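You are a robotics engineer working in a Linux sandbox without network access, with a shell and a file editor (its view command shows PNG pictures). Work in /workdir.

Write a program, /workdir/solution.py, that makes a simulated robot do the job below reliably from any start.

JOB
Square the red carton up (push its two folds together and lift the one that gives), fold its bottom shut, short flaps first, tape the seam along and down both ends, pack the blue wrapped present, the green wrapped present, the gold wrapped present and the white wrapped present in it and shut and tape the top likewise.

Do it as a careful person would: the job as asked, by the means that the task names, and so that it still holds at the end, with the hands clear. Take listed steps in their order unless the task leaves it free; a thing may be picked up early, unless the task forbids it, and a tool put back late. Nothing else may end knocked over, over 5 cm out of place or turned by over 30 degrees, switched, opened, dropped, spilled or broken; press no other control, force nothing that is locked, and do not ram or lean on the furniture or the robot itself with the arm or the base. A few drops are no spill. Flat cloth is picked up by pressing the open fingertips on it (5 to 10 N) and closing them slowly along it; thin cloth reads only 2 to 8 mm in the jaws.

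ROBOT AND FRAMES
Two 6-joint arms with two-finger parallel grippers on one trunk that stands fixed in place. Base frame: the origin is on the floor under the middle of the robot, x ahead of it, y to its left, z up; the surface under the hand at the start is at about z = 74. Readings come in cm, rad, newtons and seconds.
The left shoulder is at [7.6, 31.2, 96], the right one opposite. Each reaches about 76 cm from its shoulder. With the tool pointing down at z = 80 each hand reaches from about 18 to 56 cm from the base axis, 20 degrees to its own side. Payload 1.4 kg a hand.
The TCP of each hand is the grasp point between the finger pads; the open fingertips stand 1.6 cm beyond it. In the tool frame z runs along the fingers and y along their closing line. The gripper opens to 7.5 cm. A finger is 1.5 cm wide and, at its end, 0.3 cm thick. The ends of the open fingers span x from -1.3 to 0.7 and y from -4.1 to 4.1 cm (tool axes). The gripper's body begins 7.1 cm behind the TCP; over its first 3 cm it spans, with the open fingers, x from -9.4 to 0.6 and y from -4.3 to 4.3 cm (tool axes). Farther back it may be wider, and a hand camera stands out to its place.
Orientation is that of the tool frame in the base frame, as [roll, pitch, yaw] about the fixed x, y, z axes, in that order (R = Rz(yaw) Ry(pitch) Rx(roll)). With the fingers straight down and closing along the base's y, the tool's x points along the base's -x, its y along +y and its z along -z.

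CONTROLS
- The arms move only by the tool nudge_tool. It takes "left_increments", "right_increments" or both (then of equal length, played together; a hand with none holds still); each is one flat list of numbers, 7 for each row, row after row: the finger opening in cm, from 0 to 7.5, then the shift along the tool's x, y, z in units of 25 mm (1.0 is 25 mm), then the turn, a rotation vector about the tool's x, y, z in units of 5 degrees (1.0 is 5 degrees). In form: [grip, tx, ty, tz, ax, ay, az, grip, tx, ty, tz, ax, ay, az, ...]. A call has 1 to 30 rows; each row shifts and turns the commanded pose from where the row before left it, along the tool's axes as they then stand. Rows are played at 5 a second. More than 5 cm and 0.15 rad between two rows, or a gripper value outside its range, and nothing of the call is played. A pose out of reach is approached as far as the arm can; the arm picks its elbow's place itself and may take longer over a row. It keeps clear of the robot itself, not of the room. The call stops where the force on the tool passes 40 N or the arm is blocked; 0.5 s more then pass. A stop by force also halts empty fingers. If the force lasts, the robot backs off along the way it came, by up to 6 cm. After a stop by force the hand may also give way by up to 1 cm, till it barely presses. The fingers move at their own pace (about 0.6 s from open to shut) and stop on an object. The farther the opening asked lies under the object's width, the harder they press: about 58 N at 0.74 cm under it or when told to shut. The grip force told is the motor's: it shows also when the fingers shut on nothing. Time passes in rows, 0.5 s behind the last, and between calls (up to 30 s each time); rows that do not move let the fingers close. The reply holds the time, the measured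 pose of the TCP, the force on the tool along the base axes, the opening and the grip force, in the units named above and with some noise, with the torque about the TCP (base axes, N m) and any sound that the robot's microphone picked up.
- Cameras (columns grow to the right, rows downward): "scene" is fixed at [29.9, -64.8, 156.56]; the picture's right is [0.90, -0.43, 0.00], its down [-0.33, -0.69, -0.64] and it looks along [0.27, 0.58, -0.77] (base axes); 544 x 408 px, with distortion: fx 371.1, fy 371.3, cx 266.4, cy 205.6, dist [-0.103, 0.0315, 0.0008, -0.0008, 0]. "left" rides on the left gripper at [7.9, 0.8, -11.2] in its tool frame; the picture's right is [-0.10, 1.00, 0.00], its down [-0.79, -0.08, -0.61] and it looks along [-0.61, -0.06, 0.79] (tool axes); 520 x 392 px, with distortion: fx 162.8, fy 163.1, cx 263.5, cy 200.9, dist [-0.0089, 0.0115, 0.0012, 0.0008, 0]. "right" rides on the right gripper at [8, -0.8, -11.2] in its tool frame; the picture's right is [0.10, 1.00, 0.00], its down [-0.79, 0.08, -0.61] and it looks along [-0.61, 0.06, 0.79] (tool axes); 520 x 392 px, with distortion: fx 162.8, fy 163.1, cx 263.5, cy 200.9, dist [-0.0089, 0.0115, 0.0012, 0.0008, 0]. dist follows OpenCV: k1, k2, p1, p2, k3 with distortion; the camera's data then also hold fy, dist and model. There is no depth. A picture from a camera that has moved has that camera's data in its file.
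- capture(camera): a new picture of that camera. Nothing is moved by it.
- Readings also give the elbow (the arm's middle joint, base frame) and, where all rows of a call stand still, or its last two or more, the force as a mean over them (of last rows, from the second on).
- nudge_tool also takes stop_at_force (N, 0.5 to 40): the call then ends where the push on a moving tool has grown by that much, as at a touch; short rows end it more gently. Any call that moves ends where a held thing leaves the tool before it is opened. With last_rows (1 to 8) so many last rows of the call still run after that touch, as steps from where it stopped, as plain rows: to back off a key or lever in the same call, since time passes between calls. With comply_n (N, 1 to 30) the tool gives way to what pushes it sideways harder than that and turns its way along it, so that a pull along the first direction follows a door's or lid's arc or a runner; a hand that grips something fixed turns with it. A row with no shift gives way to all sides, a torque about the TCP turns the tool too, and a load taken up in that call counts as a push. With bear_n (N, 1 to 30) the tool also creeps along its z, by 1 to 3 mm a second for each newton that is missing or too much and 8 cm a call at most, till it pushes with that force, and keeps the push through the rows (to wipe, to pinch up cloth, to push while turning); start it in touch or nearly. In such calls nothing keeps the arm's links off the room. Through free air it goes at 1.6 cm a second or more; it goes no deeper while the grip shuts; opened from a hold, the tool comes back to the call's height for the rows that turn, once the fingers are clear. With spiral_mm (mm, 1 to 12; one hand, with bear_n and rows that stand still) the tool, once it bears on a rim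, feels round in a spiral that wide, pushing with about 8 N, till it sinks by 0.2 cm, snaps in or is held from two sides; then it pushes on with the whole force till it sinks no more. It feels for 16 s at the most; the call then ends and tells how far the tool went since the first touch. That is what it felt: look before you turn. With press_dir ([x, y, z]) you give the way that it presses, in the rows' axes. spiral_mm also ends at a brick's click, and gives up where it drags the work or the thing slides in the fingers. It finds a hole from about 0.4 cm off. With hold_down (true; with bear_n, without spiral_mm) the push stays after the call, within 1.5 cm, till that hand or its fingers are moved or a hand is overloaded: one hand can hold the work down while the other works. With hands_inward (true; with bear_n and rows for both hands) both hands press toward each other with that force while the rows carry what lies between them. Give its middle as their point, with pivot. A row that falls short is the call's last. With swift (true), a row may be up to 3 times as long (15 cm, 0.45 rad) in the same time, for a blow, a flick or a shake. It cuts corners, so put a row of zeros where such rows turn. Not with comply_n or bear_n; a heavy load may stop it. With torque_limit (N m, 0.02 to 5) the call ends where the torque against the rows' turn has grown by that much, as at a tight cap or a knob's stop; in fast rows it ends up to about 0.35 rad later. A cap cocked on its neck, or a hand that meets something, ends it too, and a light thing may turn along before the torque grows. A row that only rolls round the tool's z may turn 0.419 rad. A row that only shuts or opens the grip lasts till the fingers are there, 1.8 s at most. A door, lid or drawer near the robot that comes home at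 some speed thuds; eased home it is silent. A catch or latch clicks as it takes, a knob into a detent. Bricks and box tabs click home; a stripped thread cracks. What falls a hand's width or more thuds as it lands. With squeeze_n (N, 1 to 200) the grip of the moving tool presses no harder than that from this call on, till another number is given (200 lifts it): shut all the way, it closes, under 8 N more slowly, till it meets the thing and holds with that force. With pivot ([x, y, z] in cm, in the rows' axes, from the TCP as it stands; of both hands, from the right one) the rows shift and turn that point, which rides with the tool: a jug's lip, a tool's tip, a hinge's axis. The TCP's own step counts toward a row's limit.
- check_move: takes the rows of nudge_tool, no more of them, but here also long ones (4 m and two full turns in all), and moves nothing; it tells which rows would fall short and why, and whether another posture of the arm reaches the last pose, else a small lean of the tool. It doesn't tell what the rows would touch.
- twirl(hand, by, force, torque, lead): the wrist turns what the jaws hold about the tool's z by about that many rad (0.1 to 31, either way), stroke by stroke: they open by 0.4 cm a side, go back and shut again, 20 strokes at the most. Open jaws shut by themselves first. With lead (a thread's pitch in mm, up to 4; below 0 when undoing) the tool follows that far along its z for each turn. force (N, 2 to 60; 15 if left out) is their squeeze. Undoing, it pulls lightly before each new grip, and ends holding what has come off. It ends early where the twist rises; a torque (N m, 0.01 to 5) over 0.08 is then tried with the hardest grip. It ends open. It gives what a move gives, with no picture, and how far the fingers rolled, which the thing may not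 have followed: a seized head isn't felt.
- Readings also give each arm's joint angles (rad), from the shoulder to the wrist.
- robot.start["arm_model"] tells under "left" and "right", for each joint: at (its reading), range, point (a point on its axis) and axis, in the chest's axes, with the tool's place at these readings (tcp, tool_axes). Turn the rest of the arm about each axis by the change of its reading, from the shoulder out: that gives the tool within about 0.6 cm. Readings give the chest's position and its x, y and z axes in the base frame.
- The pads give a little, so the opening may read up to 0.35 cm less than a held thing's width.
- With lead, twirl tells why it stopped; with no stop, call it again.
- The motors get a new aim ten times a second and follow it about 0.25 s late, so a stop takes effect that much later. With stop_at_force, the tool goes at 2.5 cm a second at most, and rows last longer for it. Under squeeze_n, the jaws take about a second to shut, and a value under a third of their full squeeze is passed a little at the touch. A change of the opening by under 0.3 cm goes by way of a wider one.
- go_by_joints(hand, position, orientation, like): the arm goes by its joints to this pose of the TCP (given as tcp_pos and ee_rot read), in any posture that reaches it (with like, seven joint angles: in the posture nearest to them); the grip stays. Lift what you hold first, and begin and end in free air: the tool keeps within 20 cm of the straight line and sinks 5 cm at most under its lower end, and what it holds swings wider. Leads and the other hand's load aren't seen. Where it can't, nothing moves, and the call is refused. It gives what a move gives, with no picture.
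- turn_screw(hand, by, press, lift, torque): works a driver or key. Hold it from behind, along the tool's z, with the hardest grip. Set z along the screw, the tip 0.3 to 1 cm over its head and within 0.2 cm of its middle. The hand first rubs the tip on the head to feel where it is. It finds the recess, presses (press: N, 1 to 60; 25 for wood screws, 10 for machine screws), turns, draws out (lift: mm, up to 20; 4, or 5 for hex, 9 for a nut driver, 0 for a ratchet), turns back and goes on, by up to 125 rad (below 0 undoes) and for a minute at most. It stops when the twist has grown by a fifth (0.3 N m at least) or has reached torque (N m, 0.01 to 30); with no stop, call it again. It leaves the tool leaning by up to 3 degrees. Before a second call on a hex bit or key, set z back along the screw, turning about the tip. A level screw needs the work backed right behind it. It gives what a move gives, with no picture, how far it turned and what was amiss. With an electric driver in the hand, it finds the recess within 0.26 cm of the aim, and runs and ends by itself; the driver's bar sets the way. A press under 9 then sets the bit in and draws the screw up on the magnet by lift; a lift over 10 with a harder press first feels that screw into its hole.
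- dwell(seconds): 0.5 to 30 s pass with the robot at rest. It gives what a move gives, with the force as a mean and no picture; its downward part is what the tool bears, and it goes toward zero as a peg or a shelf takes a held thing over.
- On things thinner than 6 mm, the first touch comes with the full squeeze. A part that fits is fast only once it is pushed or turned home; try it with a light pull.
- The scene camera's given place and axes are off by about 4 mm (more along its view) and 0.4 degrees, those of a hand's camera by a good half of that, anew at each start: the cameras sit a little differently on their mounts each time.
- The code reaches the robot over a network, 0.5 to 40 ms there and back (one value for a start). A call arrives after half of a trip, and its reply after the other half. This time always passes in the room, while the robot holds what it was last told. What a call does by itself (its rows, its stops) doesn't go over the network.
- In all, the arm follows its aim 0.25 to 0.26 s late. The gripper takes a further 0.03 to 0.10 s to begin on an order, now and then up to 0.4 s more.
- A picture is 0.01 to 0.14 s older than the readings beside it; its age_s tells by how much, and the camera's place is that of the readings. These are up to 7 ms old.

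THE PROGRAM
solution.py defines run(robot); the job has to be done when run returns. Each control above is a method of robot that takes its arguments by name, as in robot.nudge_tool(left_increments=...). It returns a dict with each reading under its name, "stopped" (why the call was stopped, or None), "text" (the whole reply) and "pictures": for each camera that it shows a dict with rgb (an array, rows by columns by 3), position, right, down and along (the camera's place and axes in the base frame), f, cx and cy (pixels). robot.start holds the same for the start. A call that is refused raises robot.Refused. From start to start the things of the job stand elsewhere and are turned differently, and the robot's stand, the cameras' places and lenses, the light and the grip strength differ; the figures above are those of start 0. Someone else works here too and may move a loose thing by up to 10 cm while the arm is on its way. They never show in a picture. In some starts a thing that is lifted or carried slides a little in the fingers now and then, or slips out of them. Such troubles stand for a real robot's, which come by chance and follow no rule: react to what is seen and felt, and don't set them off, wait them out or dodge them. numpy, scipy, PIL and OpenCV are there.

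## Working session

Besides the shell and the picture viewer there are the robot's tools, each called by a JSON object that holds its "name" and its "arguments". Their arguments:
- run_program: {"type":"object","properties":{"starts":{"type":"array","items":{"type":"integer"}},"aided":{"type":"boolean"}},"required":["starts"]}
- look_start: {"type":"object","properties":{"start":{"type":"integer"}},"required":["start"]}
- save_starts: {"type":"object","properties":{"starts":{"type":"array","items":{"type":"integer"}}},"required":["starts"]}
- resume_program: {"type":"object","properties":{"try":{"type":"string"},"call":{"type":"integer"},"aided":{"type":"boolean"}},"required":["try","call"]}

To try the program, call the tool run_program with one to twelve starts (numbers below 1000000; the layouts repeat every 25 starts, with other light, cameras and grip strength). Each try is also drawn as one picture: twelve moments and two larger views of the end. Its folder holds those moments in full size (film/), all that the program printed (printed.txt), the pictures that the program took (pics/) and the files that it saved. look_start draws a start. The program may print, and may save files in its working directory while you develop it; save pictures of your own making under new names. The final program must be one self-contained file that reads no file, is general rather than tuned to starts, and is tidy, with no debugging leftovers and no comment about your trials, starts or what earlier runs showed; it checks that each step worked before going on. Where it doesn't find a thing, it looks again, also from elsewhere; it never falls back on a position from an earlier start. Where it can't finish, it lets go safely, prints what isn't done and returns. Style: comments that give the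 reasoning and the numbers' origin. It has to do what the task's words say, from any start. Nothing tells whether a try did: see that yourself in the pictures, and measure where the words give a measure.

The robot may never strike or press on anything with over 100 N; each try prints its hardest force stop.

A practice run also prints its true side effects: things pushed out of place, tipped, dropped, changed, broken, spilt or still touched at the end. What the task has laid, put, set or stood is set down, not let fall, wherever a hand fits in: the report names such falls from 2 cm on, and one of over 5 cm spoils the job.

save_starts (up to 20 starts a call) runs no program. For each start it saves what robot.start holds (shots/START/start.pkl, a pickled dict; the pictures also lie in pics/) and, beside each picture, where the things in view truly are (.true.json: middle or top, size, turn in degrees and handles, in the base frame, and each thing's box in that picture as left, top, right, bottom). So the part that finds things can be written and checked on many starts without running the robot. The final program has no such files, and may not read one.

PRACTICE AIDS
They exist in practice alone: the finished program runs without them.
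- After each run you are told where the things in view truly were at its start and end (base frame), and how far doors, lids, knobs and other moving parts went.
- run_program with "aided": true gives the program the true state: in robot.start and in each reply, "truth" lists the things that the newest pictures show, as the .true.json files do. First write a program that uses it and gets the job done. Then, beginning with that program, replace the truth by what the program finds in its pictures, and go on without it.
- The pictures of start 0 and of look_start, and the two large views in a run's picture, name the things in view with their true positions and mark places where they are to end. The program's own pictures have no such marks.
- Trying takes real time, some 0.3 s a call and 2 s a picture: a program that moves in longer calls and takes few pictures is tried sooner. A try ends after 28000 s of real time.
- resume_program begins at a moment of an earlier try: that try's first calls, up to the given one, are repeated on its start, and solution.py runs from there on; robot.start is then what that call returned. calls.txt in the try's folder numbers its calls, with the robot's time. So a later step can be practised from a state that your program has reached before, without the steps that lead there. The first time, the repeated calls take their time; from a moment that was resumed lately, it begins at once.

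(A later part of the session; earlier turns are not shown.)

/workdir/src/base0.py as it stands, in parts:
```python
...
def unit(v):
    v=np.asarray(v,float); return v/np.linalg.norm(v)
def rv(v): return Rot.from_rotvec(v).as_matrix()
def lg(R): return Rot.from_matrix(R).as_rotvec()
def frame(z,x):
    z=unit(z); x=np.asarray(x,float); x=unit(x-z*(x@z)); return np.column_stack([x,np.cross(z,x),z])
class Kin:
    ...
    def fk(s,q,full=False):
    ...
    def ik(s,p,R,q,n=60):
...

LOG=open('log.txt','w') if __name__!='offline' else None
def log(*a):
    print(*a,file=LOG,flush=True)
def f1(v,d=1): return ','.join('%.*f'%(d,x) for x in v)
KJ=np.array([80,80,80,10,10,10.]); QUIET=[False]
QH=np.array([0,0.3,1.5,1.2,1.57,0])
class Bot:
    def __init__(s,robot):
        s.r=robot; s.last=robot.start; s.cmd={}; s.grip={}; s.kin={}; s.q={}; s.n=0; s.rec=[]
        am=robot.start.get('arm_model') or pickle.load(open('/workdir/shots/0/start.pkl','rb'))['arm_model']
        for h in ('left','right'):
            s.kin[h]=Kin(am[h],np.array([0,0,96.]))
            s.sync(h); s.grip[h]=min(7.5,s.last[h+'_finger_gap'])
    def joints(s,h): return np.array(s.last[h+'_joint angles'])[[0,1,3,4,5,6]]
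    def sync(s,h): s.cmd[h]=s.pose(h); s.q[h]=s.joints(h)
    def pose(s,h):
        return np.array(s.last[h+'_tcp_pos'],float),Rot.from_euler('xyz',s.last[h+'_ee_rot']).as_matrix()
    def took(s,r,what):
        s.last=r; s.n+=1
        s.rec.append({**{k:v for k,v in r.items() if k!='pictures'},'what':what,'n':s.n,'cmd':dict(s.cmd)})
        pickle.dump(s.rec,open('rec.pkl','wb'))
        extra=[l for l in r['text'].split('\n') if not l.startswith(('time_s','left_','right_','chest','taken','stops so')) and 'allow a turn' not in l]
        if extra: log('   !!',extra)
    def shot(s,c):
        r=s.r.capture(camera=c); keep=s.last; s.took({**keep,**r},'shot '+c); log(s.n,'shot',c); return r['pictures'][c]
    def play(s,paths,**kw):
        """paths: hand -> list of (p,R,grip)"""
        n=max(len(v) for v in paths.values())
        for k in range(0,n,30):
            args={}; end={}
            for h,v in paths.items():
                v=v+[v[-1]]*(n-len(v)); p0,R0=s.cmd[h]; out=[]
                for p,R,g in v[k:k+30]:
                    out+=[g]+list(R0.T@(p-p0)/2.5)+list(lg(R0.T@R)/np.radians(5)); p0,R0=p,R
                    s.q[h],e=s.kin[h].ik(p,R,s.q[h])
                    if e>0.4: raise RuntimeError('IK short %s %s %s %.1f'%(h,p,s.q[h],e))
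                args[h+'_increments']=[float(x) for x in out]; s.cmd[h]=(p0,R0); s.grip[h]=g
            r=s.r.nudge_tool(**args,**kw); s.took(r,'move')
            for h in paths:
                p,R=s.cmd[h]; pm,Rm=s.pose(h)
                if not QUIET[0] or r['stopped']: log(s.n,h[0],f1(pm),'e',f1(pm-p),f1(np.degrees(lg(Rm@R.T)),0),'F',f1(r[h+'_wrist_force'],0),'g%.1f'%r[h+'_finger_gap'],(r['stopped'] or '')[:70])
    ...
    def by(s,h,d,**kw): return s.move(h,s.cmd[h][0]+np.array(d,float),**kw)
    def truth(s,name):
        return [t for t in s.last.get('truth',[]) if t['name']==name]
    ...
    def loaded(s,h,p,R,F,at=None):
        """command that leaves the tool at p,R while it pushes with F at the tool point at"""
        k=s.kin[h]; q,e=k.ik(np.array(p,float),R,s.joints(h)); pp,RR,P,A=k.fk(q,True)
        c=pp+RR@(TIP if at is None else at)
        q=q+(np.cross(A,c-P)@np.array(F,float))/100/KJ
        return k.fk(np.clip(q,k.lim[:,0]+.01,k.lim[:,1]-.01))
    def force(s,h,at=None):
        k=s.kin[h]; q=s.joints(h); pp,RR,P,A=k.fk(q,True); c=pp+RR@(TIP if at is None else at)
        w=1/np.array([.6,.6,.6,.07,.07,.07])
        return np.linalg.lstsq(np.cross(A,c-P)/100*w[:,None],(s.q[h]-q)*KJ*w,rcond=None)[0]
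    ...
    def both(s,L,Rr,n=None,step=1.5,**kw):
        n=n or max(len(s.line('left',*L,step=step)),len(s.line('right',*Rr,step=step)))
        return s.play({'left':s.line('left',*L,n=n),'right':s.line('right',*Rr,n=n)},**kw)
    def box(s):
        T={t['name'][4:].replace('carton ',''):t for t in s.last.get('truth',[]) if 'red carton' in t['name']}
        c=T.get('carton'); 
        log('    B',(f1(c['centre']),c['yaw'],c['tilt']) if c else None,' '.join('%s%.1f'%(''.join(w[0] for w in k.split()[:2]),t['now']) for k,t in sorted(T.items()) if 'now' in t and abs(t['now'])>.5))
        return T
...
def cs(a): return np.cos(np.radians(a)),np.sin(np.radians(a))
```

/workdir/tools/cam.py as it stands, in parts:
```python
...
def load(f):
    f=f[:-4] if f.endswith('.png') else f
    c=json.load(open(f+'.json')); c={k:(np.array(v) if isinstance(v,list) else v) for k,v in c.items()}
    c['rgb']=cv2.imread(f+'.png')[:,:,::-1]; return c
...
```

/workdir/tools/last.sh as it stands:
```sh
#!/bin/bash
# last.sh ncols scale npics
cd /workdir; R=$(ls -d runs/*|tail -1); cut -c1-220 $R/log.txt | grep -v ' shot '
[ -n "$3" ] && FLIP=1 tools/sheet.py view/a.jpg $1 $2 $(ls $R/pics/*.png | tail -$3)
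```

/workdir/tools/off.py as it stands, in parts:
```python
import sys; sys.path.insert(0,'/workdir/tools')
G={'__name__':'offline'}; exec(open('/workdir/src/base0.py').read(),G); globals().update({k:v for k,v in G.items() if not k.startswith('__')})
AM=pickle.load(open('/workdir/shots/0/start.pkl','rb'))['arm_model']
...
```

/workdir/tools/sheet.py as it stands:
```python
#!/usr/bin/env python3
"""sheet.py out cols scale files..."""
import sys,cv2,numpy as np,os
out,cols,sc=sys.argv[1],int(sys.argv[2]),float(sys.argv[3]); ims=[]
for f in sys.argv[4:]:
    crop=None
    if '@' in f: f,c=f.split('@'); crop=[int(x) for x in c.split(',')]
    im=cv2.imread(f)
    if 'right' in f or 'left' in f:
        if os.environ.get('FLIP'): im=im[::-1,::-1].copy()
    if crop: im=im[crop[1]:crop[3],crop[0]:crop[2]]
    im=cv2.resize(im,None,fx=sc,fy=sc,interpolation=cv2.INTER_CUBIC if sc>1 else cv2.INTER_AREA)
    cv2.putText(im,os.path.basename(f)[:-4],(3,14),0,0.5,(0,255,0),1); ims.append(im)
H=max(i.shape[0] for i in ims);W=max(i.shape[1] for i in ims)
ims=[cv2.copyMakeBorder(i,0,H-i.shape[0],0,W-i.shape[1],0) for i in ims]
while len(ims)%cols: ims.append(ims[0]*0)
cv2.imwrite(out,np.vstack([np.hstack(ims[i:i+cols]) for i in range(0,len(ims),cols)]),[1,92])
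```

```bash
cd /workdir; python3 - <<'E'
s=open('src/base0.py').read()
s=s.replace("    def joints(s,h):",'''    def restore(s,run,n):
        x=[x for x in pickle.load(open('/workdir/runs/%s/rec.pkl'%run,'rb')) if x['n']==n][0]; s.n=n
        for h in s.cmd: s.cmd[h]=x['cmd'][h]; s.q[h]=s.kin[h].ik(*s.cmd[h],s.joints(h))[0]; s.grip[h]=x.get('grip',s.grip)[h]
    def joints(s,h):''').replace("'cmd':dict(s.cmd)","'cmd':dict(s.cmd),'grip':dict(s.grip)")
open('src/base0.py','w').write(s)
E
cat > src/e1.py <<'E'
def run(robot):
    b=Bot(robot); b.restore('010_start21',37); QUIET[0]=True
    T=b.box()['carton']
    c=np.array(T['centre'][:2]+[74]); e=np.array([*cs(T['yaw']),0]); t=np.cross(Z,e)
    F1=c-11*e; H=c+11*e+.35*Z
    A,RL=b.pose('left'); B,RR=b.pose('right')
    def arc(a,r=16): return H+r*(cs(a)[0]*e+cs(a)[1]*Z)
    off=B-arc(9.7)
    def st(tag):
        T=b.truth('red carton')[0]; W=b.truth('red carton left wall')[0]
        log(b.n,tag,f1(b.force('left')),'|',f1(b.force('right')),f1(T['centre']),T['yaw'],T['tilt'],W['now'])
    for a,P in [(15,12),(20,10),(25,8),(30,7),(40,6),(50,5),(60,4),(70,4),(80,3),(90,3),(100,2),(110,2),(100,0),(90,0),(80,0),(70,0),(60,0)]:
        b.both(b.loaded('left',A-.1*Z,RL,P*e-2*Z),b.loaded('right',arc(a,15.7)+off,RR,-P*e),step=1); st(a)
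        if a in (40,90): b.shot('scene')
    b.by('right',3*e+1*Z); st('off'); b.by('right',0*e); st('off')
    b.shot('scene')
E
cat src/base0.py src/e1.py > solution.py
```

```text
(no output)
```

{"name": "resume_program", "arguments": {"try": "010_start21", "call": 37, "aided": true}}

```text
start 21: the program ran to its end; ended at 62 s after 23 calls; force stops 2, the hardest at 40 N; side effects: none; picture: runs/011_start21/film.png
truly, at the start (base frame, cm): red carton middle [41.6, -10.3, 74.2], turned -83.0 degrees; wrapped present middle [34.5, 11.7, 75.9], turned 43.0 degrees; red carton inside top [37.2, -10.9, 82.3], turned -83.0 degrees; wrapped present middle [40.6, 25.3, 76.0], turned 15.0 degrees; wrapped present middle [54.5, 6.0, 75.7], turned -2.0 degrees; wrapped present middle [54.7, 18.6, 76.0], turned 50.0 degrees; red carton left bottom flap middle [32.5, -8.4, 74.8], turned to 0.0 degrees (shut 90.0, open 0.0); red carton front bottom flap middle [32.5, -11.5, 74.2], turned to 0.0 degrees (shut 90.0, open 0.0); red carton left wall middle [41.2, -7.3, 74.8], turned to 2.0 degrees (shut 90.0, open 0.0); red carton back bottom flap middle [34.5, -27.3, 75.1], turned to 0.0 degrees (shut 90.0, open 0.0); red carton back wall middle [43.6, -26.2, 75.1], turned to 178.0 degrees (shut 90.0, open 0.0); red carton left top flap middle [49.9, -6.3, 74.8], turned to 0.0 degrees (shut 90.0, open 0.0); red carton front top flap middle [50.6, -9.2, 74.2], turned to 0.0 degrees (shut 90.0, open 0.0); red carton back top flap middle [52.6, -25.1, 75.1], turned to 0.0 degrees (shut 90.0, open 0.0)
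truly, at the end (base frame, cm): red carton middle [40.3, -9.9, 74.2], turned -89.0 degrees; wrapped present middle [34.5, 11.7, 75.9], turned 43.0 degrees; red carton inside top [35.9, -9.9, 82.3], turned -89.0 degrees; wrapped present middle [40.6, 25.3, 76.0], turned 15.0 degrees; wrapped present middle [54.5, 6.1, 75.7], turned -2.0 degrees; wrapped present middle [54.7, 18.6, 76.0], turned 50.0 degrees; red carton left wall middle [40.3, -2.8, 81.4], turned to 59.5 degrees (shut 90.0, open 0.0); red carton right wall middle [40.5, -25.1, 81.2], turned to 59.5 degrees (shut 90.0, open 0.0); red carton left bottom flap middle [31.5, -2.9, 81.4], turned to 0.0 degrees (shut 90.0, open 0.0); red carton right top flap middle [49.2, -25.0, 81.2], turned to 0.0 degrees (shut 90.0, open 0.0); red carton left top flap middle [49.0, -2.7, 81.3], turned to 0.4 degrees (shut 90.0, open 0.0); red carton back wall middle [40.4, -18.0, 88.3], turned to 120.5 degrees (shut 90.0, open 0.0); red carton back top flap middle [49.6, -17.9, 88.3], turned to 0.0 degrees (shut 90.0, open 0.0); red carton right bottom flap middle [31.8, -25.2, 81.2], turned to 0.0 degrees (shut 90.0, open 0.0); red carton front bottom flap middle [31.2, -10.0, 74.2], turned to 0.3 degrees (shut 90.0, open 0.0); red carton front top flap middle [49.5, -9.8, 74.2], turned to 0.1 degrees (shut 90.0, open 0.0)
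truly, parts that move: red carton left bottom flap turns from 90 (shut) to 0 (open) degrees: 0 at the start, 0 to 0 on the way, 0 at the end; red carton front bottom flap turns from 90 (shut) to 0 (open) degrees: 0 at the start, 0 to 0.3 on the way, 0.3 at the end; red carton left wall turns from 90 (shut) to 0 (open) degrees: 2 at the start, 2 to 125.6 on the way, 59.5 at the end; red carton back bottom flap turns from 90 (shut) to 0 (open) degrees: 0 at the start, 0 to 0 on the way, 0 at the end; red carton back wall turns from 90 (shut) to 0 (open) degrees: 178 at the start, 54.4 to 178 on the way, 120.5 at the end; red carton left top flap turns from 90 (shut) to 0 (open) degrees: 0 at the start, 0 to 0.4 on the way, 0.4 at the end; red carton front top flap turns from 90 (shut) to 0 (open) degrees: 0 at the start, 0 to 0.1 on the way, 0.1 at the end; red carton back top flap turns from 90 (shut) to 0 (open) degrees: 0 at the start, 0 to 0 on the way, 0 at the end
```

```bash
cd /workdir; tools/last.sh 4 .8 4; ls runs | tail -1
```

```text
    B ('41.3,-8.6,74.2', -85.0, 0) bw170.3 lw9.7
38 15 1.3,-12.9,-2.8 | -1.0,12.2,0.5 41.3,-8.6,74.2 -85.0 0 13.6
39 20 1.1,-10.9,-2.6 | -0.6,10.9,-0.3 41.3,-8.7,74.2 -85.0 0 19.4
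40 25 1.1,-9.3,-2.8 | -0.5,9.1,-0.3 41.4,-8.7,74.2 -84.0 0 23.8
41 30 1.0,-8.4,-2.8 | -0.4,8.3,-0.5 41.4,-8.7,74.2 -84.0 0 29.3
42 40 1.1,-7.8,-3.5 | -0.4,7.4,-1.4 41.5,-8.7,74.2 -84.0 0 41.3
44 50 1.2,-7.5,-4.2 | -0.5,5.9,-2.0 41.5,-8.8,74.2 -84.0 0 53.2
45 60 0.9,-5.9,-3.9 | -0.5,4.2,-1.7 41.5,-8.8,74.2 -84.0 0 64.2
46 70 0.9,-6.0,-3.9 | -0.2,3.0,-1.2 41.4,-9.0,74.2 -84.0 0 76.2
47 80 0.1,-3.4,-1.0 | 0.1,1.4,-0.6 41.4,-9.2,74.2 -85.0 0 86.6
48 90 0.1,-3.4,-1.0 | -0.0,0.7,-0.1 41.3,-9.3,74.3 -85.0 1 96.4
50 100 0.1,-2.7,-1.1 | 0.0,2.0,-0.2 40.6,-9.5,74.2 -88.0 0 104.5
51 110 0.1,-2.7,-1.1 | -0.0,4.1,-0.1 40.0,-12.5,75.5 -92.0 2 125.6
52 100 -0.1,-0.9,-1.2 | -0.2,0.3,1.3 40.3,-10.4,74.2 -90.0 0 108.5
53 90 -0.1,-0.7,-1.0 | -0.0,0.2,0.2 40.3,-9.9,74.2 -89.0 0 97.7
55 80 -0.1,-0.7,-1.0 | 0.1,0.2,-0.8 40.3,-9.9,74.2 -89.0 0 88.4
56 70 -0.1,-0.7,-1.0 | 0.2,0.5,-2.1 40.3,-9.9,74.2 -89.0 0 79.3
57 60 -0.1,-0.7,-1.0 | 0.7,1.5,-3.6 40.3,-9.9,74.2 -89.0 0 69.0
58 off -0.1,-0.7,-1.0 | -0.1,-0.4,-0.2 40.3,-9.9,74.2 -89.0 0 59.9
59 off -0.1,-0.7,-1.0 | -0.2,-0.4,-0.2 40.3,-9.9,74.2 -89.0 0 59.5
011_start21
```

View /workdir/view/a.jpg

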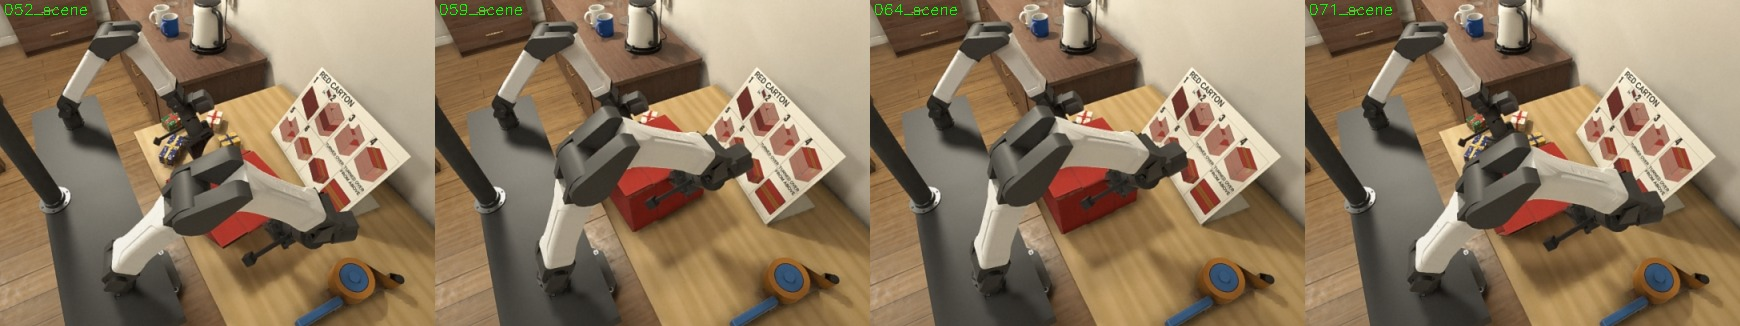

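```bash
cd /workdir; python3 - <<'E'
s=open('src/base0.py').read()
s=s[:s.index("LOG=open")]
s+='''
LOG=open('log.txt','w') if __name__!='offline' else None
def log(*a): print(*a,file=LOG,flush=True)
def f1(v,d=1): return ','.join('%.*f'%(d,x) for x in v)
KJ=np.array([80,80,80,10,10,10.]); QUIET=[False]; QH=np.array([0,0.3,1.5,1.2,1.57,0])
TIP=np.array([0,0,1.6]); X,Y,Z=np.eye(3); O=np.zeros(3)
def tip(p,R): return np.array(p)-R@TIP
def cs(a): return np.cos(np.radians(a)),np.sin(np.radians(a))
def az(a): return np.array([*cs(a),0])
class Arm:
    def __init__(s,b,h,kin):
        s.b,s.h,s.kin=b,h,kin; s.load=None; s.at=TIP; s.F=O; s.grip=min(7.5,b.last[h+'_finger_gap']); s.sync()
    def joints(s): return np.array(s.b.last[s.h+'_joint angles'])[[0,1,3,4,5,6]]
    def pose(s): return np.array(s.b.last[s.h+'_tcp_pos'],float),Rot.from_euler('xyz',s.b.last[s.h+'_ee_rot']).as_matrix()
    def sync(s): s.cmd=s.pose(); s.q=s.joints(); s.qc=s.q; s.p,s.R=s.cmd; s.F=O
    def point(s,at=None): p,R=s.pose(); return p+R@(s.at if at is None else at)
    def aimed(s,at=None): return s.p+s.R@(s.at if at is None else at)
    def lead(s,q,F):
        p,R,P,A=s.kin.fk(q,True); tau=np.cross(A,p+R@s.at-P)@F
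        if s.load: tau=tau+np.cross(A,p+R@s.load[1]-P)@(s.load[0]*Z)
        return tau/100/KJ
    def force(s):
        q=s.joints(); p,R,P,A=s.kin.fk(q,True); w=1/np.array([.6,.6,.6,.07,.07,.07])
        return np.linalg.lstsq(np.cross(A,p+R@s.at-P)/100*w[:,None],(s.qc-q-s.lead(q,O))*KJ*w,rcond=None)[0]
    def solve(s,p,R):
        best=None
        for q0 in (s.q,QH):
            q,e=s.kin.ik(np.array(p,float),R,q0,150)
            if best is None or e<best[1]-0.01: best=(q,e)
        return best
    def line(s,x,R=None,grip=None,step=3.0,F=O,after=None,n=None,at=None):
        """rows that take the tool point to x"""
        at=s.at if at is None else at
        p0,R0,g0,F0=after[-1] if after else (s.p,s.R,s.grip,s.F); R=R0 if R is None else R; g=g0 if grip is None else grip
        x0=p0+R0@at; x=np.array(x,float); w=lg(R0.T@R); F=np.array(F,float)
        n=n or int(max(1,np.ceil(max(np.linalg.norm(x-x0),np.linalg.norm(x-R@at-p0))/step),np.ceil(np.linalg.norm(w)/min(0.12,0.06*step)),np.ceil(np.linalg.norm(F-F0)/(2.5*step))))
        out=list(after or [])
        for i in range(1,n+1):
            Ri=R0@rv(w*i/n); out.append((x0+(x-x0)*i/n-Ri@at,Ri,g,F0+(F-F0)*i/n))
        return out
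    def swing(s,x,R,grip=None,at=None):
        p=np.array(x,float)-R@(s.at if at is None else at); k=s.kin; q,e=s.solve(p,R)
        if e>0.4: raise RuntimeError('cannot reach %s %s %s %.1f'%(s.h,p,q,e))
        q0=s.q; g=s.grip if grip is None else grip; out=[]; last=(s.p,s.R); prev=None
        for t in np.linspace(0,1,201)[1:]:
            c=k.fk(q0+(q-q0)*t)
            if prev is not None and (np.linalg.norm(c[0]-last[0])>3.8 or np.linalg.norm(lg(c[1]@last[1].T))>.125): out.append(prev+(g,O)); last=prev
            prev=c
        return out+[prev+(g,O)]
    def rows(s,path):
        out=[]
        for p,R,g,F in path:
            s.q,e=s.kin.ik(p,R,s.q)
            if e>0.4: raise RuntimeError('IK short %s %s %s %.1f'%(s.h,p,s.q,e))
            s.qc=np.clip(s.q+s.lead(s.q,F),s.kin.lim[:,0]+.005,s.kin.lim[:,1]-.005); pc,Rc=s.kin.fk(s.qc); p0,R0=s.cmd
            d=R0.T@(pc-p0); w=lg(R0.T@Rc); k=min(1,4.9/max(1e-9,np.linalg.norm(d)),.148/max(1e-9,np.linalg.norm(w))); d*=k; w*=k
            out+=[g]+list(d/2.5)+list(w/np.radians(5)); s.cmd=(p0+R0@d,R0@rv(w)); s.p,s.R,s.grip,s.F=p,R,g,F
        return [float(x) for x in out]
    def move(s,x,R=None,grip=None,step=3.0,F=O,**kw): return s.b.play({s:s.line(x,R,grip,step,F)},**kw)
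    def go(s,x,R,grip=None): return s.b.play({s:s.swing(x,R,grip)})
    def by(s,d,**kw): return s.move(s.aimed()+np.array(d,float),**kw)
    def look(s,target,dist,dirn,up=(0,0,1)):
        d=unit(dirn); up=np.array(up,float); up=unit(up-d*(up@d)); c,n=cs(18)
        R=frame(d*c-up*n,-(up*c+d*n)); s.b.play({s:s.swing(np.array(target)-dist*d,R,at=np.array([8,0,-11.2]))}); return s.b.shot(s.h)
class Bot:
    def __init__(s,robot):
        s.r=robot; s.last=robot.start; s.n=0; s.rec=[]
        am=robot.start.get('arm_model') or pickle.load(open('/workdir/shots/0/start.pkl','rb'))['arm_model']
        s.L,s.R=[Arm(s,h,Kin(am[h],np.array([0,0,96.]))) for h in ('left','right')]
    def restore(s,run,n):
        x=[x for x in pickle.load(open('/workdir/runs/%s/rec.pkl'%run,'rb')) if x['n']==n][0]; s.n=0
        for a in (s.L,s.R):
            if 'arms' in x: a.__dict__.update(x['arms'][a.h])
    def took(s,r,what):
        s.last=r; s.n+=1
        s.rec.append({**{k:v for k,v in r.items() if k!='pictures'},'what':what,'n':s.n,'arms':{a.h:{k:v for k,v in a.__dict__.items() if k not in('b','kin')} for a in (s.L,s.R)}})
        pickle.dump(s.rec,open('rec.pkl','wb'))
        extra=[l[:150] for l in r['text'].split('\\n') if not l.startswith(('time_s','left_','right_','chest','taken','stops so')) and 'allow a turn' not in l]
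        if extra: log('   !!',s.n,extra)
    def shot(s,c):
        r=s.r.capture(camera=c); s.took({**s.last,**r},'shot '+c); return r['pictures'][c]
    def dwell(s,t): s.took(s.r.dwell(seconds=t),'dwell')
    def play(s,paths,**kw):
        n=max(len(v) for v in paths.values())
        for k in range(0,n,30):
            args={a.h+'_increments':a.rows((v+[v[-1]]*(n-len(v)))[k:k+30]) for a,v in paths.items()}
            r=s.r.nudge_tool(**args,**kw); s.last=r; bad=r['stopped'] or 'out of reach' in r['text']
            if bad:
                for a in paths: a.sync()
            s.took(r,'move')
            for a in paths:
                if not QUIET[0]: log(s.n,a.h[0],f1(a.point()),'e',f1(a.point()-a.aimed()),f1(np.degrees(lg(a.pose()[1]@a.R.T)),0),'F',f1(a.force()),'g%.1f'%r[a.h+'_finger_gap'])
            if bad: return False
        return True
    def truth(s,name): return ([t for t in s.last.get('truth',[]) if t['name']==name]+[None])[0]
    def show(s,*names):
        for t in s.last.get('truth',[]):
            if any(n in t['name'] for n in names): log('     ',t['name'],{k:v for k,v in t.items() if k in('centre','yaw','tilt','handles','now')})
    def box(s):
        T={t['name'][4:].replace('carton ',''):t for t in s.last.get('truth',[]) if 'red carton' in t['name']}; c=T.get('carton')
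        log('    B',(f1(c['centre']),c['yaw'],c['tilt']) if c else None,' '.join('%s%.0f'%(''.join(w[0] for w in k.split()[:2]),t['now']) for k,t in sorted(T.items()) if 'now' in t and abs(t['now'])>.5 and k not in('back wall',)))
        return T
'''
open('src/base0.py','w').write(s)
E
cat > src/e1.py <<'E'
def run(robot):
    b=Bot(robot); L,R=b.L,b.R
    R.go([40,-40,92],frame([.3,0,-1],-X)); b.shot('right')
    g=b.truth('blue tape gun'); u=az(g['yaw']); H=np.array(g['handles'][0]); G=np.column_stack([u,np.cross(Z,u),Z])
    cb,sb=cs(45); Rt=frame(-Z*cb+u*sb,-u); P=H+2.5*u-.3*Z
    R.at=O; R.go(P+9*Z-2*u,Rt,5.5); R.move(P,step=1); R.by(O,grip=0); b.shot('right'); b.show('gun')
    p,Rm=R.pose(); Gt=Rm.T@G; o=Rm.T@(H-p)
    R.at=o+Gt@[23.4,-3.3,0]; R.load=(4.4,o+Gt@[10,0,0]); R.by(15*Z); b.show('gun')
    def att(gam,head=0):
        c,s=cs(gam); f=az(head); u=f*c-Z*s; v=f*s+Z*c
        return np.column_stack([u,v,np.cross(u,v)])@Gt.T
    R.go([62,-48,90],att(45,-10)); b.show('gun')
    L.look([58,-48,78],55,[.45,-1,-.25])
    R.move([62,-48,77],step=2); R.move([62,-48,75.25],step=.5)
    R.move([62,-48,75.25],F=[0,0,-5],step=.5); b.shot('scene')
    for x in (61,59,56,53,50):
        R.move([x,-48+(62-x)*.17,75.25],F=[0,0,-5],step=.5)
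    b.shot('scene'); b.shot('left'); b.shot('right')
    R.by(O,step=.5); R.by(3*Z,step=.5); R.by(3*Z,step=.5); b.shot('left');  b.shot('scene'); b.show('gun','tape')
E
cat src/base0.py src/e1.py > solution.py
```

```text
(no output)
```

{"name": "run_program", "arguments": {"starts": [22], "aided": true}}

```text
start 22: the program ran to its end; ended at 36 s after 27 calls; force stops 0; side effects: gift gun is still touched; picture: runs/012_start22/film.png
truly, at the start (base frame, cm): red carton middle [49.8, -12.5, 74.2], turned -90.0 degrees; wrapped present middle [35.1, 5.3, 75.9], turned 116.0 degrees; red carton inside top [45.3, -12.5, 82.3], turned -90.0 degrees; wrapped present middle [43.5, 18.0, 76.0], turned 130.0 degrees; wrapped present middle [52.7, 20.1, 75.7], turned 98.0 degrees; wrapped present middle [62.0, 18.2, 76.0], turned -156.0 degrees; red carton front bottom flap middle [40.7, -12.5, 74.2], turned to 0.0 degrees (shut 90.0, open 0.0); red carton left bottom flap middle [41.1, -9.5, 74.8], turned to 0.0 degrees (shut 90.0, open 0.0); red carton back bottom flap middle [40.7, -28.5, 75.1], turned to 0.0 degrees (shut 90.0, open 0.0); red carton right bottom flap middle [41.1, -31.5, 74.5], turned to -0.0 degrees (shut 90.0, open 0.0); red carton left wall middle [49.8, -9.5, 74.8], turned to 2.0 degrees (shut 90.0, open 0.0); red carton back wall middle [49.8, -28.5, 75.1], turned to 178.0 degrees (shut 90.0, open 0.0); red carton right wall middle [49.8, -31.5, 74.5], turned to 2.0 degrees (shut 90.0, open 0.0); red carton left top flap middle [58.5, -9.5, 74.8], turned to 0.0 degrees (shut 90.0, open 0.0); red carton front top flap middle [58.9, -12.5, 74.2], turned to 0.0 degrees (shut 90.0, open 0.0); red carton back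 top flap middle [58.9, -28.5, 75.1], turned to 0.0 degrees (shut 90.0, open 0.0)
truly, at the end (base frame, cm): wrapped present middle [35.1, 5.3, 75.9], turned 116.0 degrees; red carton inside top [45.3, -12.5, 82.3], turned -90.0 degrees; wrapped present middle [43.5, 18.0, 76.0], turned 130.0 degrees; wrapped present middle [52.7, 20.1, 75.7], turned 98.0 degrees; wrapped present middle [62.0, 18.2, 76.0], turned -156.0 degrees; blue tape gun middle [43.8, -44.7, 94.4], turned -7.0 degrees; red carton left bottom flap middle [41.1, -9.5, 74.8], turned to 0.0 degrees (shut 90.0, open 0.0); red carton front bottom flap middle [40.7, -12.5, 74.2], turned to 0.0 degrees (shut 90.0, open 0.0); red carton left wall middle [49.8, -9.5, 74.8], turned to 2.0 degrees (shut 90.0, open 0.0); red carton left top flap middle [58.5, -9.5, 74.8], turned to 0.0 degrees (shut 90.0, open 0.0); red carton back bottom flap middle [40.7, -28.5, 75.1], turned to 0.0 degrees (shut 90.0, open 0.0); red carton front top flap middle [58.9, -12.5, 74.2], turned to 0.0 degrees (shut 90.0, open 0.0); red carton back wall middle [49.8, -28.5, 75.1], turned to 178.0 degrees (shut 90.0, open 0.0); red carton back top flap middle [58.9, -28.5, 75.1], turned to 0.0 degrees (shut 90.0, open 0.0)
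truly, parts that move: red carton front bottom flap turns from 90 (shut) to 0 (open) degrees: 0 at the start, 0 to 0 on the way, 0 at the end; red carton left bottom flap turns from 90 (shut) to 0 (open) degrees: 0 at the start, 0 to 0 on the way, 0 at the end; red carton back bottom flap turns from 90 (shut) to 0 (open) degrees: 0 at the start, 0 to 0 on the way, 0 at the end; red carton right bottom flap turns from 90 (shut) to 0 (open) degrees: -0 at the start, -0 to -0 on the way, -0 at the end; red carton left wall turns from 90 (shut) to 0 (open) degrees: 2 at the start, 2 to 2 on the way, 2 at the end; red carton back wall turns from 90 (shut) to 0 (open) degrees: 178 at the start, 178 to 178 on the way, 178 at the end; red carton right wall turns from 90 (shut) to 0 (open) degrees: 2 at the start, 2 to 2 on the way, 2 at the end; red carton left top flap turns from 90 (shut) to 0 (open) degrees: 0 at the start, 0 to 0 on the way, 0 at the end
```

```bash
cd /workdir; tools/last.sh 4 .9 8
```

```text
1 r 40.1,-39.9,92.2 e 0.1,0.1,0.2 -0,-0,0 F 0.3,0.1,-1.0 g7.5
3 r 43.3,-58.6,85.7 e 0.0,0.2,0.1 0,0,-0 F 0.5,-0.2,-0.5 g5.5
4 r 45.1,-58.5,76.7 e -0.2,0.0,0.1 0,-0,0 F 0.9,-0.3,-1.3 g5.5
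5 r 45.2,-58.7,76.8 e -0.0,-0.3,0.2 -1,-0,-0 F 0.6,0.3,-0.6 g2.2
      blue tape gun {'centre': [51.7, -55.0, 76.9], 'yaw': 9.0, 'tilt': 1, 'handles': [[42.7, -58.3, 76.9]]}
7 r 66.8,-58.2,91.5 e 0.3,-0.5,-0.2 -0,0,-0 F -1.6,0.0,0.9 g2.2
      blue tape gun {'centre': [51.9, -55.2, 91.2], 'yaw': 10.0, 'tilt': 2, 'handles': [[43.1, -58.6, 91.3]]}
8 r 61.9,-48.2,90.0 e -0.1,-0.2,0.0 -0,0,-1 F 0.5,0.3,-0.2 g2.2
      blue tape gun {'centre': [55.5, -47.5, 103.0], 'yaw': -10.0, 'tilt': 90, 'handles': [[48.0, -46.2, 108.7]]}
9 l 42.3,-12.7,90.7 e 0.1,0.1,0.1 0,-0,0 F 0.1,-0.9,-0.5 g7.5
11 r 61.8,-48.1,77.3 e -0.2,-0.1,0.3 0,0,-1 F 1.2,0.4,-1.0 g2.2
12 r 62.1,-48.3,76.0 e 0.1,-0.3,0.8 -0,-0,-0 F 1.4,0.6,-1.4 g2.2
13 r 62.1,-48.5,75.7 e 0.1,-0.5,0.5 -0,-0,-1 F 1.0,0.5,-5.8 g2.2
15 r 61.7,-48.0,75.7 e 0.7,-0.2,0.5 -0,-1,-0 F -0.7,-0.0,-4.8 g2.2
16 r 59.7,-47.6,75.6 e 0.7,-0.1,0.4 -0,-1,0 F -1.1,-0.2,-4.3 g2.2
17 r 56.7,-47.1,75.5 e 0.7,-0.1,0.3 -0,-1,-0 F -1.6,-0.3,-3.8 g2.2
18 r 53.6,-46.7,75.4 e 0.6,-0.2,0.2 -0,-1,0 F -1.0,-0.2,-4.2 g2.2
19 r 50.5,-46.2,75.4 e 0.5,-0.2,0.1 -0,-0,-0 F -0.8,-0.2,-4.4 g2.2
23 r 50.3,-45.7,75.6 e 0.3,0.3,0.4 1,-0,-0 F -0.3,-0.3,-0.2 g2.2
24 r 50.0,-45.2,78.1 e 0.0,0.7,-0.2 2,0,-0 F -1.3,-1.2,1.3 g2.2
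25 r 50.1,-45.3,81.1 e 0.1,0.7,-0.2 2,0,-0 F -1.5,-1.3,1.5 g2.2
      blue tape gun {'centre': [43.8, -44.7, 94.4], 'yaw': -7.0, 'tilt': 92, 'handles': [[36.2, -43.6, 100.1]]}
```

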